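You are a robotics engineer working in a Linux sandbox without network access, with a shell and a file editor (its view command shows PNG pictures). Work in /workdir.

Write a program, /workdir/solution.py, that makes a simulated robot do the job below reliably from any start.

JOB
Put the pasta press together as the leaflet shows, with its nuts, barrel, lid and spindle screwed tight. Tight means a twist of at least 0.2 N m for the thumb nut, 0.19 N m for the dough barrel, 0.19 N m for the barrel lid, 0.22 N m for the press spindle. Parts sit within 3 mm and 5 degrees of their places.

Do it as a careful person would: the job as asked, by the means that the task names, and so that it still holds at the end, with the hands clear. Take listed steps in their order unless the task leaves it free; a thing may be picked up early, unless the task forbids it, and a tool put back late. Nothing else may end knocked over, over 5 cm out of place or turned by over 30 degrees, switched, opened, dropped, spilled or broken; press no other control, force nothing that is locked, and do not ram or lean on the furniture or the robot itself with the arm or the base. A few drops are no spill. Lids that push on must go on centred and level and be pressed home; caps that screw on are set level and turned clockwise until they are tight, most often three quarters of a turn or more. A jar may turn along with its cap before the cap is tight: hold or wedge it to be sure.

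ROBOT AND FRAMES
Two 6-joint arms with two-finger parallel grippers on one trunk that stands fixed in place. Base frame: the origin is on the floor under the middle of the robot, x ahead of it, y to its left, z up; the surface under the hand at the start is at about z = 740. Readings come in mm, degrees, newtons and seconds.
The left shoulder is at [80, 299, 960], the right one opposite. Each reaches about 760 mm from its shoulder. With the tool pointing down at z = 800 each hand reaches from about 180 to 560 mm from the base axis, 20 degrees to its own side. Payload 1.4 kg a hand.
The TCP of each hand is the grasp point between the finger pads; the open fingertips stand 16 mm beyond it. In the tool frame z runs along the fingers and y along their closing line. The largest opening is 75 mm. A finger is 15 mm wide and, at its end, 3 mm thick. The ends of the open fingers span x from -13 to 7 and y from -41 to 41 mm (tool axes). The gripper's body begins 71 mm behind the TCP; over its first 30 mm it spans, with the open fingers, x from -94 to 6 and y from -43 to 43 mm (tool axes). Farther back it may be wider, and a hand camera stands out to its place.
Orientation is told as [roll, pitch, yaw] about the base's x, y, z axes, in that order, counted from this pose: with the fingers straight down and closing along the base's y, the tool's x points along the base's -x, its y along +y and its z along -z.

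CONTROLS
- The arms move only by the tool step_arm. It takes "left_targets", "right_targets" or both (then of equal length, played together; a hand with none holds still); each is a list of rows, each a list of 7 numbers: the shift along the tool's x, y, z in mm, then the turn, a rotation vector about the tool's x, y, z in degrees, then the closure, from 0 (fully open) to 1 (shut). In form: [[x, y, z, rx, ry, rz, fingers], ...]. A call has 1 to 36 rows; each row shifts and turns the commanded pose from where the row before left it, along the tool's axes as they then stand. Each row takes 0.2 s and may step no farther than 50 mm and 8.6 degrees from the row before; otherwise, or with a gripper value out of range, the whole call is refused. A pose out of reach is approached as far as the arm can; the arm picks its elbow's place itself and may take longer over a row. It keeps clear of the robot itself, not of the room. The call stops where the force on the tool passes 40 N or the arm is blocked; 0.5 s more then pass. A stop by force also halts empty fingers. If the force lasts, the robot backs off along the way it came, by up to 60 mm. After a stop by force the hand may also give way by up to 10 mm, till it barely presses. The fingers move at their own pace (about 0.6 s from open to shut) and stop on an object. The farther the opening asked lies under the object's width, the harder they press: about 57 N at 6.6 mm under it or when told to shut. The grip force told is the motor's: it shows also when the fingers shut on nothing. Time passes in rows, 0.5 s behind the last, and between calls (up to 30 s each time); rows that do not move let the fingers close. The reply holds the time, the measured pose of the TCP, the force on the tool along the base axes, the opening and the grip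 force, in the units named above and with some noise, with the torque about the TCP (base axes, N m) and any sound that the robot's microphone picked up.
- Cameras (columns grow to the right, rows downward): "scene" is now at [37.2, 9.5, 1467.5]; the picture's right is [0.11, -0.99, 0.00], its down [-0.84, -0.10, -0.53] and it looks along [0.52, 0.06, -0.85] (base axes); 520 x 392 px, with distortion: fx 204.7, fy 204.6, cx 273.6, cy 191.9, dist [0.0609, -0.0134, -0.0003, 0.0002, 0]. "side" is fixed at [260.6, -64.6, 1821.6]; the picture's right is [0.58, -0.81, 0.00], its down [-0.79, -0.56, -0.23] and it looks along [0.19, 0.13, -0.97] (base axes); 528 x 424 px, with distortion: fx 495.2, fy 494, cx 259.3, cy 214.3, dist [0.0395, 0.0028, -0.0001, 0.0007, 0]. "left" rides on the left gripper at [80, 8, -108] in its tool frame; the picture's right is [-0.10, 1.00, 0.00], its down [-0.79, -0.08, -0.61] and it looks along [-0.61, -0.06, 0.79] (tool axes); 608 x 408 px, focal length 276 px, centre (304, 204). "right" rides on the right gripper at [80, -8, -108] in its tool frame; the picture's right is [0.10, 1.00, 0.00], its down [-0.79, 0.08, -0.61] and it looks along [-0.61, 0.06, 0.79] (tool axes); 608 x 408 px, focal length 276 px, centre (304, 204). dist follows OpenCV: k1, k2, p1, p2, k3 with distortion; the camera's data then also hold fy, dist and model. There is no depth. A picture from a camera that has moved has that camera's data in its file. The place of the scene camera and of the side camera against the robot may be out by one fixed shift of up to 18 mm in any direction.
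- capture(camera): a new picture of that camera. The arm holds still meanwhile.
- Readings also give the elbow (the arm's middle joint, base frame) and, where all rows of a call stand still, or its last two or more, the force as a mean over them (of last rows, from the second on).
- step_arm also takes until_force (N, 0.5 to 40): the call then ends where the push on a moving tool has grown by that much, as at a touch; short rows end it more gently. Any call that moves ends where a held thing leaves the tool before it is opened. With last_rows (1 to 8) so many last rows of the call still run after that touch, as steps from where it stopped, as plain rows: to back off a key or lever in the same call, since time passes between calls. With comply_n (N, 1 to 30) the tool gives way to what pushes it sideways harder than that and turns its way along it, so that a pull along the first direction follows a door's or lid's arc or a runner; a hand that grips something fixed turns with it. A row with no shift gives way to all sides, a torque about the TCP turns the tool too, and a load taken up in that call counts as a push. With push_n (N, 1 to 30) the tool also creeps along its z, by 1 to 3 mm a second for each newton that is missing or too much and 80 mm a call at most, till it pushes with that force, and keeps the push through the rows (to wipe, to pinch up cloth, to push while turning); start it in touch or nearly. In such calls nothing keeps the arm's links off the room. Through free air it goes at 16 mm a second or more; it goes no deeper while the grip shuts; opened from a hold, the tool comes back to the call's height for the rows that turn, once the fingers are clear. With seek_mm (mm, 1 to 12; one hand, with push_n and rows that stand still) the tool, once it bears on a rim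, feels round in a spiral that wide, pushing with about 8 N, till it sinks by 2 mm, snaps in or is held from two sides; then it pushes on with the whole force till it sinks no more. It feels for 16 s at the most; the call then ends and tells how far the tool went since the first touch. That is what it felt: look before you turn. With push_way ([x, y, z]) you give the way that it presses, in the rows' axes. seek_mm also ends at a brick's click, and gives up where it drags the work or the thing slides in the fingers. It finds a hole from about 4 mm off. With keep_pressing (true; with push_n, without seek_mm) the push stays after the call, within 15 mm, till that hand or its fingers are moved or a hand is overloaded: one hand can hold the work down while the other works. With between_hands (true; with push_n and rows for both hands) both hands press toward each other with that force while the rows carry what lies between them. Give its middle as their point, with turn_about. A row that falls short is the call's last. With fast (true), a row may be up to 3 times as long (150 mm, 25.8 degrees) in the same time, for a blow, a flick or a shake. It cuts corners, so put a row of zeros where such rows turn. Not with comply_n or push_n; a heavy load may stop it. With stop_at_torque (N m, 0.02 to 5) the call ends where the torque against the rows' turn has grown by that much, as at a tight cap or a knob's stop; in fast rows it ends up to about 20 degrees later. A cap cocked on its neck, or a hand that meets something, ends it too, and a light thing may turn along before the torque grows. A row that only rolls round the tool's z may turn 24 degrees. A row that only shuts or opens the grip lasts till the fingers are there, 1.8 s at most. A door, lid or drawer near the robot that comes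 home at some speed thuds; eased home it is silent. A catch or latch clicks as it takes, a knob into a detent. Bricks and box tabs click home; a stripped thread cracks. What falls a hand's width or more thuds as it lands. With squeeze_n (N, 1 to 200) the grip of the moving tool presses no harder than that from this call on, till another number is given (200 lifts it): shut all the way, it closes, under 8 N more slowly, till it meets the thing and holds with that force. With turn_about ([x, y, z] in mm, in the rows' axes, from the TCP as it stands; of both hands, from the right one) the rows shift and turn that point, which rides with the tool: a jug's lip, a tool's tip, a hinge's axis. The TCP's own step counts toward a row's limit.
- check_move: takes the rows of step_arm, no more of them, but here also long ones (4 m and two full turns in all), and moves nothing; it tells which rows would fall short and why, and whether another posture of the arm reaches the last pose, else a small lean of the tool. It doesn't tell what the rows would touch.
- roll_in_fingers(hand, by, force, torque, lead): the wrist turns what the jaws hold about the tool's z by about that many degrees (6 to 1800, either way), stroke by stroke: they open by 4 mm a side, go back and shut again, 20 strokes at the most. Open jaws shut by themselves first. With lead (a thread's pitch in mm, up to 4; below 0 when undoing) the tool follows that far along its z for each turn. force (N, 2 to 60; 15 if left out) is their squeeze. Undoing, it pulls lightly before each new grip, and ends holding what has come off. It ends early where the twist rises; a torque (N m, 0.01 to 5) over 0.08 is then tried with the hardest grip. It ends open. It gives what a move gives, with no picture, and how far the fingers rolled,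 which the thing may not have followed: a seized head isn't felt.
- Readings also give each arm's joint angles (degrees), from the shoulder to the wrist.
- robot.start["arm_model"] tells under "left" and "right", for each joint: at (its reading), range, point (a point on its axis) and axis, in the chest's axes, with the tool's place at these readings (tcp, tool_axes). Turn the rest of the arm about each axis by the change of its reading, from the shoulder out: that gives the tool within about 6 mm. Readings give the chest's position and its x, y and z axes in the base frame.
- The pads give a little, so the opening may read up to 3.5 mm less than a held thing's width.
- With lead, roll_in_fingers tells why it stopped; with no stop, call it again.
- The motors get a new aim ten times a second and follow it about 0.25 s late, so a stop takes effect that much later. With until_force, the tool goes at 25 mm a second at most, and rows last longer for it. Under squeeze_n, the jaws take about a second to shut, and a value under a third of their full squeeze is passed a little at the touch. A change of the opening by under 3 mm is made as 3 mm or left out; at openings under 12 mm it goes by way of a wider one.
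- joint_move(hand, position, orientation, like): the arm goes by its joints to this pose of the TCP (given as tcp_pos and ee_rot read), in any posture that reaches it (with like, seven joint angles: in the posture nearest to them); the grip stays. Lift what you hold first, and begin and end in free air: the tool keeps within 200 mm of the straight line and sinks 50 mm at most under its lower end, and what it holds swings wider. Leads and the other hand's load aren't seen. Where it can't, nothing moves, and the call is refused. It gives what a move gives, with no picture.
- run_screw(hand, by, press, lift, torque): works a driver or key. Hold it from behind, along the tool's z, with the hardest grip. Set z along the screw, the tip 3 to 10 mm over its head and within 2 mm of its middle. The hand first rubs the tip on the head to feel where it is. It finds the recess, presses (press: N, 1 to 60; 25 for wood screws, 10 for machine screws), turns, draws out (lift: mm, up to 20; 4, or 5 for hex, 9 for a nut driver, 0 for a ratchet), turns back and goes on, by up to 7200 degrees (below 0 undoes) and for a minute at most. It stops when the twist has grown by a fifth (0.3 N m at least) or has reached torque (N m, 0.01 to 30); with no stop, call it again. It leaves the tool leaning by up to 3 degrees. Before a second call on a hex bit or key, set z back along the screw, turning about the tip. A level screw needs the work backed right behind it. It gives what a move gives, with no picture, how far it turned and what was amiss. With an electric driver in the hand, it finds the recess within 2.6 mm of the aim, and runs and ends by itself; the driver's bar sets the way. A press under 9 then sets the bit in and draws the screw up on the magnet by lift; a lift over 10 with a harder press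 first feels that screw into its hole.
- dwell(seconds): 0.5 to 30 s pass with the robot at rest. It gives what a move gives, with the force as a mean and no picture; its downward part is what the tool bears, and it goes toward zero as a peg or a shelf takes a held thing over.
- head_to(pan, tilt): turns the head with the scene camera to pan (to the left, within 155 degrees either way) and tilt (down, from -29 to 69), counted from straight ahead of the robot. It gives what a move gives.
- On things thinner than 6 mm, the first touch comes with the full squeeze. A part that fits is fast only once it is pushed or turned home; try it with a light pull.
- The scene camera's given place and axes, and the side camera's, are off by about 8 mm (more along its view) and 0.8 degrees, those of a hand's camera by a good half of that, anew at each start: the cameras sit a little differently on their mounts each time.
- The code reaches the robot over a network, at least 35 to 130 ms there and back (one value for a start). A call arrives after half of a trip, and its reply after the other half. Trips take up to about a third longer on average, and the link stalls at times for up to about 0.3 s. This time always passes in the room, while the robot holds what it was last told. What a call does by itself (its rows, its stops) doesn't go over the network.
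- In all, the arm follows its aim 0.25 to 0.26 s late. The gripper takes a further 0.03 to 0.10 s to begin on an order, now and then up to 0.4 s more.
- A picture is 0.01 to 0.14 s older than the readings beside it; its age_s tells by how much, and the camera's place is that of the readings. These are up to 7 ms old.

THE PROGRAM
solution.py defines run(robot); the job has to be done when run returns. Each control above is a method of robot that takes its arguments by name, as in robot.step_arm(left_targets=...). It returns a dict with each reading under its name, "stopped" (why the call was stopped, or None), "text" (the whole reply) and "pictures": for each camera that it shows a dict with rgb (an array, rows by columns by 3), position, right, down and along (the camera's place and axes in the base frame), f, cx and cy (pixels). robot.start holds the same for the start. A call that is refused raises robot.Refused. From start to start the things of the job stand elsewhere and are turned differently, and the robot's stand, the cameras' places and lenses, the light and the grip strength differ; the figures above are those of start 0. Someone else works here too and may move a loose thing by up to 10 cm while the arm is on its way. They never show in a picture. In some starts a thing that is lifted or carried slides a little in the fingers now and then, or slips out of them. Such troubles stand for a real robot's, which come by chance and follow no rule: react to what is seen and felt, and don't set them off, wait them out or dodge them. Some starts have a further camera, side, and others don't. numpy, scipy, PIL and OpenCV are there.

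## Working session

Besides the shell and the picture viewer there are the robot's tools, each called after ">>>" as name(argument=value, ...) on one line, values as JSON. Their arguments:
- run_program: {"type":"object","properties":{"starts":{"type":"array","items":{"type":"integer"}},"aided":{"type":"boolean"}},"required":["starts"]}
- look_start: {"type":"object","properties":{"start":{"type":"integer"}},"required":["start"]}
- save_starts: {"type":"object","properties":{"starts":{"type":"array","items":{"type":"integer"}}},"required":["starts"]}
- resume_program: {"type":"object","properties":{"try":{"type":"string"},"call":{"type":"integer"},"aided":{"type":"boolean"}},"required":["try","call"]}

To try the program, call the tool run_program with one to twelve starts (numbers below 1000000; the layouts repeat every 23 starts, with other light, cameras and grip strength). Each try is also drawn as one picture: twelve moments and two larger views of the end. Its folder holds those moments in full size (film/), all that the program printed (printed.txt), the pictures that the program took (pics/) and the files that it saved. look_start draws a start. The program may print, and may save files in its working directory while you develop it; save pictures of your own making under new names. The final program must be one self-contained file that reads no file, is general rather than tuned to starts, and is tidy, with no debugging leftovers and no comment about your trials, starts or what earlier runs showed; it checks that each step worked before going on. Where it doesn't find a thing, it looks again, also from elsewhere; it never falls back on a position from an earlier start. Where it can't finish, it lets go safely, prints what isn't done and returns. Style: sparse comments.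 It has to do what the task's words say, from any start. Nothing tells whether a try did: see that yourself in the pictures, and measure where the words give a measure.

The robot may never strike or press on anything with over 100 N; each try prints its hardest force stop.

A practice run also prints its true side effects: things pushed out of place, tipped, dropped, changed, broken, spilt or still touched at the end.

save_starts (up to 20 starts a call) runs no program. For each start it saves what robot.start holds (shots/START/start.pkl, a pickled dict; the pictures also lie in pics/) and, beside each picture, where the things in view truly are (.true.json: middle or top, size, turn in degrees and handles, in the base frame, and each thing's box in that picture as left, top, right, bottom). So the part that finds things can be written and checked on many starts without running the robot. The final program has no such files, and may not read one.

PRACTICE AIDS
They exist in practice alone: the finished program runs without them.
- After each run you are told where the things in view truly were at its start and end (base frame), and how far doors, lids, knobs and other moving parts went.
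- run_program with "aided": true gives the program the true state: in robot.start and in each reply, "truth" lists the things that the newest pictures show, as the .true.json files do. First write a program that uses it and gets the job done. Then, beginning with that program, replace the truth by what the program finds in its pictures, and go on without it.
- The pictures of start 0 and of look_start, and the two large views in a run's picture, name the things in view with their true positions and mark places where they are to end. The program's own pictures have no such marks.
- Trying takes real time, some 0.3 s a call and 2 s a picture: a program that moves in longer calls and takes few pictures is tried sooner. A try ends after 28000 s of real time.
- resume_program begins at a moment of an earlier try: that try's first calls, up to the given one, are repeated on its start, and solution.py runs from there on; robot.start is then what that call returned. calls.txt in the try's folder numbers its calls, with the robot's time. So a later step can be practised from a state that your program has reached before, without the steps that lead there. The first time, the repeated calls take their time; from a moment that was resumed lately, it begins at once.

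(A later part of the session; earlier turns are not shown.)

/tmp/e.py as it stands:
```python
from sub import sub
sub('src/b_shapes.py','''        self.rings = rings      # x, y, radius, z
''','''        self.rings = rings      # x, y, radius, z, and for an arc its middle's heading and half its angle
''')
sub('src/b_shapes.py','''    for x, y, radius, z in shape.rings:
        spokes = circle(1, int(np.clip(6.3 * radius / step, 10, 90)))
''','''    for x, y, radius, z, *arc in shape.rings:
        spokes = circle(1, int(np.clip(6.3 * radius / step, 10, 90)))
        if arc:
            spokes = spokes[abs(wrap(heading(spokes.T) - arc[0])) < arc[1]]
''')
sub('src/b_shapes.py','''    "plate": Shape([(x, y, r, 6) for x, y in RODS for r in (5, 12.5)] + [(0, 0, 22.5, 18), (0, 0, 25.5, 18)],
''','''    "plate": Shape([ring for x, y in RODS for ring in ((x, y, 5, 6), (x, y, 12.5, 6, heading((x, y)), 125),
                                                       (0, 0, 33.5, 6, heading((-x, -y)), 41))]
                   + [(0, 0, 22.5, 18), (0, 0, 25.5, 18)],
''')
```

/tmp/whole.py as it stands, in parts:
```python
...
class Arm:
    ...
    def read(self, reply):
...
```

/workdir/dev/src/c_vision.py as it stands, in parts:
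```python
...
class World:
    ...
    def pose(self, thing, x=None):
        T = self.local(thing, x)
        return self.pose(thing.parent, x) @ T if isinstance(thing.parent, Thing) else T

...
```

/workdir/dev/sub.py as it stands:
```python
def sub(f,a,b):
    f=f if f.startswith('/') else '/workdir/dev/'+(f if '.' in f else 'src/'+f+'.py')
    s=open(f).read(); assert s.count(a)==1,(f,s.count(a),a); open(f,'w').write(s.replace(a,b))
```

```bash
cd /workdir/dev; ls; wc -l src/*; sed -n 1,12p e.py; sed -n 205,520p e.py
```

```text
boxpose.py
build.py
cal.py
cal1.py
cal2.py
dry.py
e.py
exp
fake.py
fing.py
fing2.py
geo1.py
geo2.py
geo3.py
geo4.py
harness.py
hd.py
hist.py
index.py
k1.py
k2.py
kin0.py
lib.py
mont.py
pecks.py
refine.py
reg.py
sends.py
sends2.py
setbacks.py
sl.py
slips.py
solution_034.py
src
src_bak1
src_bak2
src_bak3
sub.py
t1.py
t10.py
t11.py
t12.py
t13.py
t14.py
t15.py
t16.py
t17.py
t18.py
t19.py
t2.py
t20.py
t21.py
t22.py
t23.py
t24.py
t25.py
t26.py
t3.py
t4.py
t5.py
t6.py
t7.py
t8.py
t9.py
vis0.py
zoom.py
  175 src/a_geometry.py
  152 src/b_shapes.py
  371 src/c_vision.py
  173 src/d_finding.py
  305 src/e_arm.py
  234 src/f_plans.py
  302 src/g_hands.py
  307 src/h_job.py
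 2019 total
from sub import sub
def between(f,a,b,new):
    p=f'/workdir/dev/src/{f}.py'; s=open(p).read(); i=s.index(a); j=s.index(b,i) if b else len(s); open(p,'w').write(s[:i]+new+s[j:])
sub('a_geometry','from itertools import product','from itertools import islice, product')
sub('a_geometry','from scipy.spatial','from scipy.optimize import least_squares\nfrom scipy.spatial')
sub('a_geometry','''def wrap(angle''','''def toppled(T):
    return lean(T) > 45


def wrap(angle''')

sub('b_shapes','''# A finger's corners''','''# How far from upright each part can come to rest after a fall.
            shape, yaw = world.with_riders(thing), heading(world.pose(thing)[:, 0])
            if shape.period:
                yaw += wrap(best_turn(world, pics, shape, xy, 1.5) - yaw, shape.period)
            world.stand(thing, xy, yaw, slack + 1)
            taken.append((xy, shape.core))


''')
sub('d_finding','''            T = world.pose(thing)
            tubes += [(*apply(T, [x, y, 0])[:2], inner, outer, T[2, 3] + foot, T[2, 3] + top)
                      for x, y, inner, outer, foot, top in thing.shape.tubes]
''','''            tubes += tubes_at(thing.shape, world.pose(thing))
''')

sub('e_arm','''        """Joint readings for T or, out of reach, for a pose drawn in and leaning forward."""
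''','''        """Joint readings for T or, out of reach, for a pose drawn in and leaning forward, or else the nearest."""
        def miss(q):
            M = self.world.tool(self.side, q, np.zeros(6))
            return np.r_[M[:3, 3] - T[:3, 3], 2 * turn_of(M[:3, :3] @ T[:3, :3].T)]

''')
sub('e_arm','''        raise Setback("no posture comes near the goal")''','''        return least_squares(miss, np.clip(self.q, LOWEST + 1, HIGHEST - 1), bounds=(LOWEST, HIGHEST), ftol=1e-3).x''')
sub('e_arm','start, tubes, best = self.tool(), obstacles(self.world), None','start, tubes, best = self.tool(), np.vstack([obstacles(self.world), (0, 0, 0, 2000, 0, TABLE - 12)]), None')

F='f_plans'
sub(F,'''# The heights of a part's foot''','''LYING_HOLDS = dict(leg=Hold(45, 21.8, 42, short=4), barrel=Hold(52, 57.6, 75), piston=Hold(17, 44, 64),
                   spindle=Hold(45, 66, 75, short=2))
# The heights of a part's foot''')
sub(F,'''def ease(arm''','''def upended(T):
    """The frame that the grips on a part at T are counted in: level if it stands, else tipped as the part is."""
    if not toppled(T):
        return shift(*T[:3, 3])
    return frame(ry(180) if lean(T) > 155 else rz(heading(T[:, 2])) @ ry(lean(T)), T[:3, 3])


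def tool_on(T, grip):
    return upended(T) @ grip_frame(np.zeros(3), grip)


def ease(arm''')
sub(F,'''    handle = obstacles(world, [t for t in world.things if t is not thing])[-4:]
''','')
sub(F,'''            extra, near = extra + (wrap(grip.yaw - heading(T[:, 0]), 180) / 26) ** 4, np.vstack([tubes, handle])
''','''            extra += (wrap(grip.yaw - heading(T[:, 0]), 180) / 26) ** 4
            near = np.vstack([tubes, tubes_at(thing.shape, T)[-4:]])
''')
sub(F,'''def trail(middle''','''def plan_righting(arm, thing, spots):
    """The best move that stands a toppled part up at one of the spots, or lays it there so that the next can."""
    def cost(T, grip):
        G = tool_on(T, grip)
        return ease(arm, [G, backed(G, 25), backed(G, 55)], grip.hold.opening, tubes)

    def across(tilts, hold):
        return [Grip(90 - 90 * s, s * tilt, hold) for tilt in tilts for s in (1, -1)]

    shape, T, tubes = thing.shape, arm.world.pose(thing), obstacles(arm.world, [thing])
    hold = LYING_HOLDS.get(thing.kind, HOLDS[thing.kind][0])
    raising, best = across((33, 38, 45, 51, 56, 60), hold), Move(np.inf, arm, thing, None, None, None)
    if lean(T) > 155:
        puts = across((125, 135, 142), hold._replace(pinch=shape.height - hold.pinch + 1.5))
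        takes = [min((cost(T, take := put._replace(yaw=yaw)), take, put) for yaw in range(0, 360, 15)) for put in puts]
    else:
        takes = [(cost(T, grip), grip, grip) for grip in across(range(40, 150, 10), hold)]
        for (first, take), spot in product(sorted((cost(T, grip), grip) for grip in raising), spots):
            target = resting(shape, spot)
            for put in (take._replace(yaw=yaw) for yaw in yaws_at(arm, target[:3, 3])):
                if first < best.cost and (total := first + cost(target, put)) < best.cost:
                    best = Move(total, arm, thing, take, put, target)
    for spot, yaw in product(spots[:2], range(0, 360, 20)) if min(takes)[0] + 5 < best.cost else ():
        target = resting(shape, spot, yaw, 90)
        then = 5 + min(cost(target, grip) for grip in raising[2:])
        for first, take, put in takes:
            if first + then < best.cost and (total := first + then + cost(target, put)) < best.cost:
                best = Move(total, arm, thing, take, put, target)
    return best


def trail(middle''')
sub(F,'''    T = world.pose(thing)
    return np.min([norm(points - apply(T, [x, y, 0])[:2], axis=-1) - r for x, y, _, r, _, _ in thing.shape.tubes], 0)''',
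'''    return np.min([norm(points - [x, y], axis=-1) - r for x, y, _, r, _, _ in tubes_at(thing.shape, world.pose(thing))], 0)''')

G='g_hands'
between(G,'def levelled(','def seen(','')
sub(G,'''def seen(thing):
    return (thing.match or 0) >= .5''','''def seen(thing, least=.5):
    return (thing.match or 0) >= least''')
sub(G,'''GAZE = ''','''FLOORS = dict(base=(12, 95), dish=(20,), plate=(82,), barrel=(159,))  # where a falling part may land on the press
GAZE = ''')
between(G,'    def survey(self)','    def sight(self','''    def survey(self):
        """Pictures of the whole table, each time from other places."""
        change, pics = np.array([-15, 20, 0, 12, 3]) * (0, 1, -1)[self.rounds % 3], []
        self.rounds += 1
        for arm in self.arms:
            self.use(arm)
            arm.opening = 75
            for pose in SURVEY + [PARK]:
                arm.travel(station(arm.side, *(pose + change)))
                pics.append(arm.look() if self.free is None else self.look(arm))
        return pics

    def pick_out(self, pics):
        """Finds upright things whose places are not known."""
        world = self.world
        missing = [t for t in world.things if not t.known]
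        locate(world, pics, 2)
        found = [t for t in missing if t.known]
        for pic in pics if found else ():
            world.observe(pic)
        world.strangers = [s for s in world.strangers if all(gaps_to(world, t, np.array(s[:2])) > 30 for t in found)]
        TRACE("picked out", [(t.kind, t.known and self.world.pose(t)[:2, 3]) for t in missing])

    def views(self, point, distance, low=0, turned=None):
        """Pictures of a point from several sides, some of them from lower down."""
        arm = min(self.arms, key=lambda arm: reach(arm.side, point[:2]) - 90 * (arm is self.active))
        self.use(arm)
        arm.opening, tubes = 75, obstacles(self.world)
        for aside, tilt in ((0, 0), (-40, low), (40, low), (80, 0), (-80, 0)):
            R = pointing(heading(point - shoulder(arm.side)) + aside, tilt)
            T = frame(R, point - distance * R @ GAZE)
            if reach(arm.side, T[:2, 3]) > 215:
                q = arm.near(T)
                if clearance(arm.balls(q, self.world.tool(arm.side, q, np.zeros(6)), 75), tubes) > 12:
                    arm.travel(T)
                    yield self.look(arm, turned)

    def inspect(self, thing):
        """Measures anew how a part sits on the press; tells whether it is seen there."""
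        top, matches = apply(self.world.pose(thing), UP * thing.shape.height), []
        self.world.loosen(thing, [1, 1, 3, 2, 2, 4 * (thing.shape.period > 0)])
        for _ in self.views(top, 60 + .5 * (TABLE + 160 - top[2]), 20, thing):
            if thing.match is not None:
                matches.append(thing.match)
            if len(matches) > 1 and not .45 < np.mean(matches) < .7:
                break
        TRACE("inspected", thing.kind, np.array(matches), self.world.local(thing)[:3, 3], TRUTH(thing.kind))
        return bool(matches) and np.mean(matches) > .62

    def examine(self, thing, T):
        """Looks closely at a place; tells whether the part is there, and notes how it rests."""
        world, matches = self.world, []
        world.lay(thing, T, 0)
        pics = list(islice(self.views(T[:3, 3] + 12 * UP, 60 + thing.shape.height, 22), 3))
        thing.known = False
        if pics:
            world.lay(thing, T if T[2, 3] > TABLE + 1 else best_pose(world, pics, thing, T[:2, 3]), 2.5)
        for pic in pics * 2:
            world.observe(pic)
            if thing.match is not None:
                matches.append(thing.match)
        thing.known = bool(matches) and np.mean(matches) > .62
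        TRACE("examined", thing.kind, np.array(matches), apply(world.pose(thing), UP * thing.shape.height / 2), lean(world.pose(thing)), TRUTH(thing.kind))
        return thing.known

    def spot(self, thing, pics, fell_on_press, tried):
        """Looks for a thing in these pictures, and examines the likeliest places not yet tried."""
        world = self.world
        if thing.kind == "base":
            self.pick_out(pics)
            return thing.known
        floors = [TABLE + z for kind, heights in FLOORS.items() for z in heights
                  if fell_on_press and (kind == "base" or world.one(kind).fitted)]
        upright = sorted((c for z in [TABLE] + floors for c in candidates(world, pics, thing, 2, z)), key=best_first)
        odd = unexplained(world, pics, self.free)
        TRACE("spots", [(round(s, 2), T[:3, 3].round()) for s, T in upright[:3]], [(round(s, 2), xy) for s, xy in odd[:4]])
        places = [T for score, T in upright if score > .27][:2] + [resting(thing.shape, xy) for _, xy in odd]
        for T in islice((T for T in places if all(norm(T[:3, 3] - p) > 12 for p in tried)), 2 + len(pics) // 6):
            tried.append(T[:3, 3])
            if self.examine(thing, T):
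                return True
        return False

    def refind(self, thing):
        """Looks for a thing round where it was, then all over the table."""
        last, pics, tried = np.r_[self.world.pose(thing)[:2, 3], TABLE], [], []
        over_press = gaps_to(self.world, self.world.one("base"), last[:2]) < 40
        thing.known = False
        for pic in self.views(last, 285):
            pics.append(pic)
            if len(pics) > 1 and self.spot(thing, pics, over_press, tried):
                return
        if not self.spot(thing, self.survey(), True, tried):
            raise Setback(f"the {thing.kind} was not found")

''')
sub(G,'''            turned = wrap(heading(T[:, 0]) - planned, 180) if thing.kind == "spindle" else 0
            return grip_frame(apply(T, foot), grip._replace(yaw=grip.yaw + turned))
''','''            turned = wrap(heading(T[:, 0]) - planned, 180) if thing.kind == "spindle" and not toppled(T) else 0
            return tool_on(T @ shift(*foot), grip._replace(yaw=grip.yaw + turned))
''')
sub(G,''', "lean", turn_of(L[:3, :3] @ (inv(grip_frame(UP, grip)) @ levelled(world.pose(thing)))[:3, :3].T))''',''', "lean", turn_of(arm.tool()[:3, :3] @ tool_on(world.pose(thing), grip)[:3, :3].T))''')
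sub(G,'''            if (thing.match or 0) < .6:
                TRACE("SLID?", thing.match)
                world.loosen(thing, size * np.array([2, .3, 3, 1, 5, 2]))
                world.observe(pic)
''','''            if not seen(thing, .87 if size == 1 else .7):
                world.reconsider(pic, thing, size * np.array([1.5, .2, 2.5, .6, 3, 1.2]))
''')
sub(G,'''"""The tool's frame that has the held thing upright at the target."""''','''"""The tool's frame that has the held thing at the target."""''')
sub(G,'return frame(rz(yaw), target[:3, 3]) @ inv(L)','return upended(target) @ frame(rz(yaw)) @ inv(L)')
sub(G,'''        self.world.stand(thing, T[:2, 3], heading(T[:, 0]), 1.5)
        arm.relax()''','''        self.world.lay(thing, T, 1.5)
        arm.relax()''')
sub(G,'[2, 3] - TABLE + 2)','[2, 3] - move.target[2, 3] + 2)')
sub(G,'[standing(spot, heading(T[:, 0]))]','[resting(thing.shape, spot, heading(T[:, 0]))]')
between(G,'    def free_hand(self)','    def haul(self','''    def stand_up(self, thing):
        """Sets a toppled part upright, in up to three moves."""
        world = self.world
        for _ in range(3):
            if toppled(T := world.pose(thing)):
                move = min((plan_righting(arm, thing, spare_spots(world, self.free, thing, T[:2, 3], [arm.side])[:24:8])
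                            for arm in self.arms), key=lambda m: m.cost)
                TRACE("RIGHTING", thing.kind, move.cost, move.arm.name, move.take, move.put, None if move.target is None else (move.target[:3, 3], lean(move.target)))
                if move.cost == np.inf:
                    break
                self.take(move)
                self.set_down(move)
        if toppled(world.pose(thing)):
            raise Setback(f"there is no way to stand the {thing.kind} up")

    def free_hand(self):
        """Sets down what the working hand holds and draws it back."""
        arm = self.active
        thing = arm.held
        arm.sync()
        if thing and arm.grips(8) and abs(arm.taken_by.tilt) <= TILTS[-1]:
            move = self.plan_aside(arm, thing, [[(0, arm.taken_by)]])
            if move.cost < np.inf:
                self.set_down(move)
                return
        if thing and arm.grips(8):
            arm.glide(raised(arm.tool(), TABLE - part_balls(thing.shape, arm.tool() @ self.world.local(thing))[:, 2].min()))
        if thing:
            self.let_go(arm)
        elif arm.opening < arm.gap + 5 < 75:
            arm.grip(min(arm.gap + 18, 75))
        if arm.tool()[2, 3] < 985:
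            self.withdraw(arm, 75)

''')
```

```bash
cd /workdir/dev; cp e.py e_big.py; grep -n "^sub('d_finding','''            T = world.pose" e.py; python - <<'E'
s=open('/workdir/dev/e_big.py').read()
head=''.join(s.splitlines(True)[:3])
i=s.index("sub('d_finding','''            T = world.pose(thing)")
rest=s[i:].replace("sub('d_finding'","sub('e_arm'",1)
open('/workdir/dev/e.py','w').write(head+rest)
E
python e.py && wc -l src/*; cat src/a_geometry.py src/b_shapes.py
```

```text
213:sub('d_finding','''            T = world.pose(thing)
   175 src/a_geometry.py
   152 src/b_shapes.py
   371 src/c_vision.py
   173 src/d_finding.py
   307 src/e_arm.py
   277 src/f_plans.py
   341 src/g_hands.py
   307 src/h_job.py
  2103 total
"""Assembles the pasta press with the two arms, guided by the hand cameras. Units: mm, degrees."""
from collections import namedtuple
from functools import cache
from itertools import islice, product

import cv2
import numpy as np
from numpy.linalg import norm
from scipy.optimize import least_squares
from scipy.spatial.transform import Rotation

TABLE = 740.0
SIDES = {"left": 1, "right": -1}
UP = np.array([0.0, 0.0, 1.0])


class Setback(Exception):
    """A step did not work."""


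# ---------------------------------------------------------------- frames

def turn(vector):
    return cv2.Rodrigues(np.radians(np.asarray(vector, float)))[0]


def turn_of(R):
    return Rotation.from_matrix(R).as_rotvec(degrees=True)


def rx(angle):
    c, s = np.cos(np.radians(angle)), np.sin(np.radians(angle))
    return np.array([[1, 0, 0], [0, c, -s], [0, s, c]])


def ry(angle):
    c, s = np.cos(np.radians(angle)), np.sin(np.radians(angle))
    return np.array([[c, 0, s], [0, 1, 0], [-s, 0, c]])


def rz(angle):
    c, s = np.cos(np.radians(angle)), np.sin(np.radians(angle))
    return np.array([[c, -s, 0], [s, c, 0], [0, 0, 1]])


def frame(R=np.eye(3), p=(0, 0, 0)):
    T = np.eye(4)
    T[:3, :3], T[:3, 3] = R, p
    return T


def shift(*p):
    return frame(p=p)


def nudge(six):
    return frame(turn(six[3:]), six[:3])


def inv(T):
    return frame(T[:3, :3].T, -T[:3, :3].T @ T[:3, 3])


def apply(T, points):
    return np.asarray(points, float) @ T[:3, :3].T + T[:3, 3]


def cross(a, b):
    return np.array([a[1] * b[2] - a[2] * b[1], a[2] * b[0] - a[0] * b[2], a[0] * b[1] - a[1] * b[0]])


def heading(v):
    return np.degrees(np.arctan2(v[1], v[0]))


def lean(T):
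    return np.degrees(np.arccos(np.clip(T[2, 2], -1, 1)))


def toppled(T):
    return lean(T) > 45


def wrap(angle, period=360):
    return (angle + period / 2) % period - period / 2


@cache
def circle(radius, count, phase=0):
    a = np.radians(phase + 360 * np.arange(count) / count)
    return radius * np.c_[np.cos(a), np.sin(a)]


# ---------------------------------------------------------------- arm kinematics

DOWN = np.diag([-1.0, 1.0, -1.0])
UPPER, FORE, WRIST, HAND = 264.0, np.array([-60.0, 0, 245]), 74.0, np.array([44.0, 0, 166.3])
BEND = np.degrees(np.arctan2(-FORE[0], FORE[2]))
LOWEST, HIGHEST = np.array([-120, -85, BEND + 12, -86, -86, -116]), np.array([120, 115, 170, 86, 86, 116])


def shoulder(side):
    return np.array([60.0, 300.0 * side, 960.0])


def pointing(yaw, tilt=0):
    """Tool axes with the fingers down, leaning forward by tilt, and turned by yaw."""
    return rz(yaw) @ ry(-tilt) @ DOWN


def links(side, q):
    """The elbow, the two wrist joints and the tool's frame at joint angles q."""
    R = rz(q[0])
    elbow = shoulder(side) + R @ (ry(q[1]) @ [0, 0, UPPER] + [20, 0, 0])
    R = R @ ry(q[1] + q[2])
    first = elbow + R @ FORE
    R = R @ ry(q[3])
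    second = first + R[:, 2] * WRIST
    R = R @ rx(q[4]) @ rz(q[5])
    return elbow, first, second, frame(R, second + R @ HAND)


def forward(side, q):
    return links(side, q)[3]


def inverse(side, T):
    """Joint angles for a tool frame, or None beyond the arm's length."""
    w = T[:3, 3] - T[:3, :3] @ HAND - shoulder(side)
    swing = heading(w)
    M = rz(-swing) @ T[:3, :3]
    pitch = np.degrees(np.arctan2(M[0, 2], M[2, 2])) % 360
    aside = -np.degrees(np.arcsin(np.clip(M[1, 2], -1, 1)))
    roll = heading(((ry(pitch) @ rx(aside)).T @ M)[:, 0])
    out = np.hypot(w[0], w[1]) - 20 - WRIST * np.sin(np.radians(pitch))
    up = w[2] - WRIST * np.cos(np.radians(pitch))
    fore = norm(FORE)
    c = (out ** 2 + up ** 2 - UPPER ** 2 - fore ** 2) / (2 * UPPER * fore)
    if abs(c) > 1:
        return None
    fold = np.arccos(c)
    upper = np.degrees(np.arctan2(out, up) - np.arctan2(fore * np.sin(fold), UPPER + fore * c))
    elbow = np.degrees(fold) + BEND
    return np.array([swing, upper, elbow, pitch - upper - elbow, aside, roll])


def spare(q):
    """How many degrees q keeps from the joint limits."""
    return -99.0 if q is None else min((q - LOWEST).min(), (HIGHEST - q).min())


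# An arm's errors: joint offsets, sag, backlash, shoulder place, camera mount and a local rest.
OFFSET, SAG, PLAY, STAND, MOUNT, REST = (slice(0, 6), slice(6, 9), slice(9, 15), slice(15, 21),
                                         slice(21, 27), slice(27, 33))
ERROR_MEAN = np.r_[np.zeros(6), .5, 1.2, 4, .18, .08, .03, .1, .15, .1, 0, 0, 0, 0, -.5, np.zeros(13)]
ERROR_SPREAD = np.r_[.4, .7, .9, 3, 2, 3, .5, 1.2, 3, .06, .06, .05, .2, .08, .25, 10, 6, 5, .3, .5, .3,
                     4, 4, 4, .35, .35, .35, .6, .6, .5, .13, .13, .13]


def levers(q):
    """The arm's weight about its three level joints."""
    own = np.sin(np.radians([q[1], q[1] + q[2] - BEND, q[1] + q[2] + q[3]])) * [.79, .4, .11]
    return np.cumsum(own[::-1])[::-1]


def true_tool(side, q, lag, errors, rest=1.0):
    """Where the tool truly is when the joints read q and trail their command by lag."""
    q = q + errors[OFFSET] + errors[PLAY] * np.clip(lag / [.4, 1, 1, 1, .6, 1], -1, 1)
    q[1:4] += errors[SAG] * levers(q)
    stand = shift(*shoulder(side)) @ nudge(errors[STAND]) @ shift(*-shoulder(side))
    return stand @ forward(side, q) @ nudge(rest * errors[REST])


def mount(side, errors):
    return frame(rz(90 + 5.6 * side) @ rx(-37.75), [79.9, 7.8 * side, -107.7]) @ nudge(errors[MOUNT])


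# ---------------------------------------------------------------- the parts

class Shape:
    """Edges and bulk of a part in its own frame, whose origin is the middle of its foot."""

    def __init__(self, edges, tubes=(), patches=(), period=0):
        self.edges = edges
        self.tubes = tubes      # x, y, inner radius, outer radius, foot, top
        self.patches = patches  # colour, inner radius, outer radius, z
        self.period = period    # the turn after which it looks the same; 0 if round
        self.radius = max((np.hypot(t[0], t[1]) + t[3] for t in tubes), default=0)
        self.core = self.radius if self.radius > 80 else min(self.radius, 33)
        self.height = max((t[5] for t in tubes), default=0)


# Edges. One that often does not show is faint: its absence counts for little.
Ring = namedtuple("Ring", "radius z sure x y axes half", defaults=[1, 0, 0, np.eye(3), 181])
Bar = namedtuple("Bar", "a b radius sure", defaults=[0, 1])
FAINT = .25


def post(radius, foot, top, sure=1, x=0, y=0):
    return Bar((x, y, foot), (x, y, top), radius, sure)


RODS = circle(66, 3, 90)
HOLES = circle(12.5, 6)
DISC = Shape([Ring(81.6, 11.2), Ring(81.7, 1)], [(0, 0, 0, 81.6, 0, 11.2)], [("red", 40, 78, 12)])
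SHAPES = {
    "base": Shape(DISC.edges + [e for x, y in RODS for e in (Ring(3.5, 95, 1, x, y), post(4, 14, 93, 1, x, y))],
                  DISC.tubes + [(x, y, 0, 3.7, 0, 95) for x, y in RODS], DISC.patches, 120),
    "dish": Shape([Ring(49.8, 26), Ring(46.3, 26, FAINT), Ring(45.9, 5.4)],
                  [(0, 0, 46.2, 49.8, 21, 26), (0, 0, 0, 31, 0, 9), (0, 0, 43, 46.2, 6, 21), (0, 0, 0, 45, 6, 9)],
                  [("white", 0, 44, 26)]),
    "leg": Shape([Ring(10.9, 60), Ring(4.5, 60), Ring(10.9, 0), Ring(4.5, 0), post(10.9, 0, 60)],
                 [(0, 0, 0, 10.9, 0, 60)], [("wood", 6, 10, 60), ("dark", 0, 3, 60)]),
    "plate": Shape([Ring(22.7, 17.3), Ring(24.8, 17.3)]
                   + [e for (x, y), R in zip(RODS, (rz(90), rz(210), rz(330))) for e in (
                       Ring(4.75, 7.8, 1, x, y), Ring(12.9, 7.8, 1, x, y, R, 125), Ring(34, 7.7, 1, 0, 0, R @ rz(180), 41),
                       Bar(R @ [36, 10, 7.8], R @ [57, 10, 7.8]), Bar(R @ [36, -10, 7.8], R @ [57, -10, 7.8]))],
                   [(0, 0, 22.7, 24.8, 0, 17.3), (0, 0, 19, 34, 0, 7.7)]
                   + [(k * x, k * y, 0, r, 0, 7.8) for x, y in RODS for k, r in ((1, 12.9), (.66, 10))],
                   [("steel", 24, 32, 10)], 120),
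    "nut": Shape([Ring(13.3, 14), Ring(4.2, 13.8), Ring(13.5, 4.1), Ring(8.9, 0), Ring(4.2, 0), post(13.7, 4, 14, FAINT)],
                 [(0, 0, 0, 13.3, 4, 14), (0, 0, 0, 8.7, 0, 4)], [("brass", 6, 12, 14), ("dark", 0, 2.5, 14)]),
    "die": Shape([Ring(21, 17.5), Ring(21.5, 0), post(21.7, 0, 17, FAINT)] + [Ring(4, 17.5, 1, x, y) for x, y in HOLES],
                 [(0, 0, 0, 21.5, 0, 17.5)], [("brass", 17, 20, 18), ("brass", 0, 7, 18), ("spotted", 11, 14, 18)], 60),
    "barrel": Shape([Ring(22.7, 77), Ring(24.8, 77), Ring(28.7, 67.4, FAINT), Ring(28.6, 0, FAINT), Ring(26, 0, FAINT),
                     post(29, 0, 68, FAINT), post(25.3, 68, 77, FAINT)],
                    [(0, 0, 22.7, 25, 8, 77), (0, 0, 25, 28.7, 0, 67.4)],
                    [("steel", 23, 26, 77), ("dark", 0, 19, 77)]),
    "piston": Shape([Ring(21.8, 19.3), Ring(22, 0), Ring(6, 40.3, FAINT), post(7, 20, 40), post(22, 0, 19)],
                    [(0, 0, 0, 21.8, 0, 19.3), (0, 0, 0, 6.5, 0, 40.3)], [("white", 0, 19, 20)]),
    "lid": Shape([Ring(29, 16), Ring(28.9, 0), Ring(5.5, 21), Ring(12, 21.2, FAINT), Ring(11.9, 16.4, FAINT),
                  Ring(25.5, 0, FAINT), post(29, 0, 16)],
                 [(0, 0, 0, 29, 0, 16), (0, 0, 0, 12, 0, 21)], [("red", 8, 26, 16)]),
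    "spindle": Shape([Ring(11.7, 55), Ring(13.4, 35.2, FAINT), Ring(9, 27.3, FAINT), Ring(4.2, .8, FAINT),
                      post(13.4, 36, 54, FAINT), post(8.9, 28, 36, FAINT), post(4.6, 1, 28)]
                     + [Bar((13 * s, 0, 45), (32 * s, 0, 45), 6) for s in (1, -1)]
                     + [Ring(5.9, 45, FAINT, 31.7 * s, 0, ry(90)) for s in (1, -1)],
                     [(0, 0, 0, 4.3, 0, 28), (0, 0, 0, 9, 27.3, 36), (0, 0, 0, 13.2, 35.2, 53), (0, 0, 0, 11.7, 53, 55)]
                     + [(x, 0, 0, 5.5, 40, 50) for x in (-26.5, -17, 17, 26.5)], [("steel", 0, 10, 55)], 180),
    "holder": Shape([Ring(5.7, 30), Ring(27.6, 28.5), Ring(27.6, 0)], [(0, 0, 0, 27.6, 0, 28.5)],
                    [("wood", 9, 25, 30), ("dark", 0, 3.5, 30)]),
}

# How far from upright each part can come to rest after a fall.
TIPS = dict(leg=(90,), nut=(90, 180), die=(90,), barrel=(90, 180), piston=(90, 126), lid=(90, 180), spindle=(90,))


def resting(shape, xy, yaw=0, tip=0, floor=TABLE):
    """The frame of a part that rests with its middle over xy, its top tipped toward the heading yaw."""
    R = rz(yaw) @ ry(tip) @ rz(90 * (tip > 0))
    lowest = min(z * R[2, 2] - outer * norm(R[:2, 2]) for *_, outer, foot, top in shape.tubes for z in (foot, top))
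    return frame(R, [*(xy - R[:2, 2] * shape.height / 2), floor - lowest])


def moved(edge, T):
    if isinstance(edge, Bar):
        return edge._replace(a=apply(T, edge.a), b=apply(T, edge.b))
    x, y, z = apply(T, [edge.x, edge.y, edge.z])
    return edge._replace(x=x, y=y, z=z, axes=T[:3, :3] @ edge.axes)


def tubes_at(shape, T):
    """The bulk of a shape at T, as upright tubes."""
    if toppled(T):
        middle = apply(T, UP * shape.height / 2)
        return [(*middle[:2], 0, np.hypot(shape.radius, shape.height / 2), TABLE, 2 * middle[2] - TABLE + 5)]
    return [(*apply(T, [x, y, 0])[:2], inner, outer, T[2, 3] + foot, T[2, 3] + top)
            for x, y, inner, outer, foot, top in shape.tubes]


# A finger's corners in the tool frame; y counts outward from its pad.
FINGER = np.array([[8.2, 0, 11.4], [7.3, 2.4, 13.3], [5, 1.7, 16.5], [-2.1, 0, 16.5], [-4, 2, 16.5], [-17.9, 0, -2],
                   [-47.8, 0, -48], [8.5, 0, -64], [8.9, 6.4, -16], [9.1, 21.8, -53], [8, 23.5, -64]])


def finger_edges(gap):
    ends = [(FINGER[1], FINGER[8]), (FINGER[8], FINGER[9]), (FINGER[0], FINGER[1])]
    if gap > 60:
        ends += [(FINGER[3], FINGER[5]), (FINGER[5], FINGER[6])]
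    return Shape([Bar(*(np.array(pair) + [0, gap / 2, 0]) * [1, s, 1]) for pair in ends for s in (1, -1)])


def hidden(points, eye, tubes, skin=.35):
    """Which points the tubes hide from the eye."""
    out = np.zeros(len(points), bool)
    d = eye - points
    dz = np.where(abs(d[:, 2]) < 1e-6, 1e-6, d[:, 2])
    a = (d[:, :2] ** 2).sum(1) + 1e-9
    for x, y, inner, outer, foot, top in tubes:
        p = points[:, :2] - [x, y]
        t0, t1 = (foot + skin - points[:, 2]) / dz, (top - skin - points[:, 2]) / dz
        b, c = (p * d[:, :2]).sum(1), (p ** 2).sum(1)
        root = np.sqrt(np.maximum(b * b - a * (c - (outer - skin) ** 2), 0))
        enter = np.maximum(np.maximum(np.minimum(t0, t1), (-b - root) / a), 0)
        leave = np.minimum(np.minimum(np.maximum(t0, t1), (root - b) / a), 1)
        hit = enter < leave
        if inner:
            far = np.maximum(c + 2 * b * enter + a * enter ** 2, c + 2 * b * leave + a * leave ** 2)
            hit &= far > (inner + skin) ** 2
        out |= hit
    return out


def trace(edge, eye, step):
    """Points about a step apart on an edge as seen from the eye, and its directions there."""
    if isinstance(edge, Ring):
        spokes = circle(1, int(np.clip(6.3 * edge.radius / step, 10, 90)))
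        spokes = spokes[abs(heading(spokes.T)) < edge.half]
        return edge.radius * spokes @ edge.axes.T[:2] + [edge.x, edge.y, edge.z], spokes[:, ::-1] * [-1, 1] @ edge.axes.T[:2]
    a, way = np.array(edge.a, float), np.subtract(edge.b, edge.a)
    axis = way / norm(way)
    off = eye - a - axis * ((eye - a) @ axis)
    if norm(off) < 1.5 * edge.radius + 1:
        return np.zeros((2, 0, 3))
    count = np.clip(norm(way) * norm(off) / norm(eye - a) / step, 2, 20)
    along, c = a + np.linspace(0, 1, int(count) + 2)[1:-1, None] * way, edge.radius / norm(off)
    points = np.vstack([along + c * (c * off + s * np.sqrt(1 - c * c) * cross(axis, off)) for s in (1, -1)[:1 + (c > 0)]])
    return points, np.tile(axis, (len(points), 1))


def outline(shape, eye, step):
    """The points of a shape's edges that the eye sees, their directions, and how sure they are to show."""
    points, ways = zip(*(trace(edge, eye, step) for edge in shape.edges))
    sure = np.repeat([edge.sure for edge in shape.edges], [len(p) for p in points])
    points, ways = np.concatenate(points), np.concatenate(ways)
    shown = ~hidden(points, eye, shape.tubes)
    return points[shown], ways[shown], sure[shown]
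```

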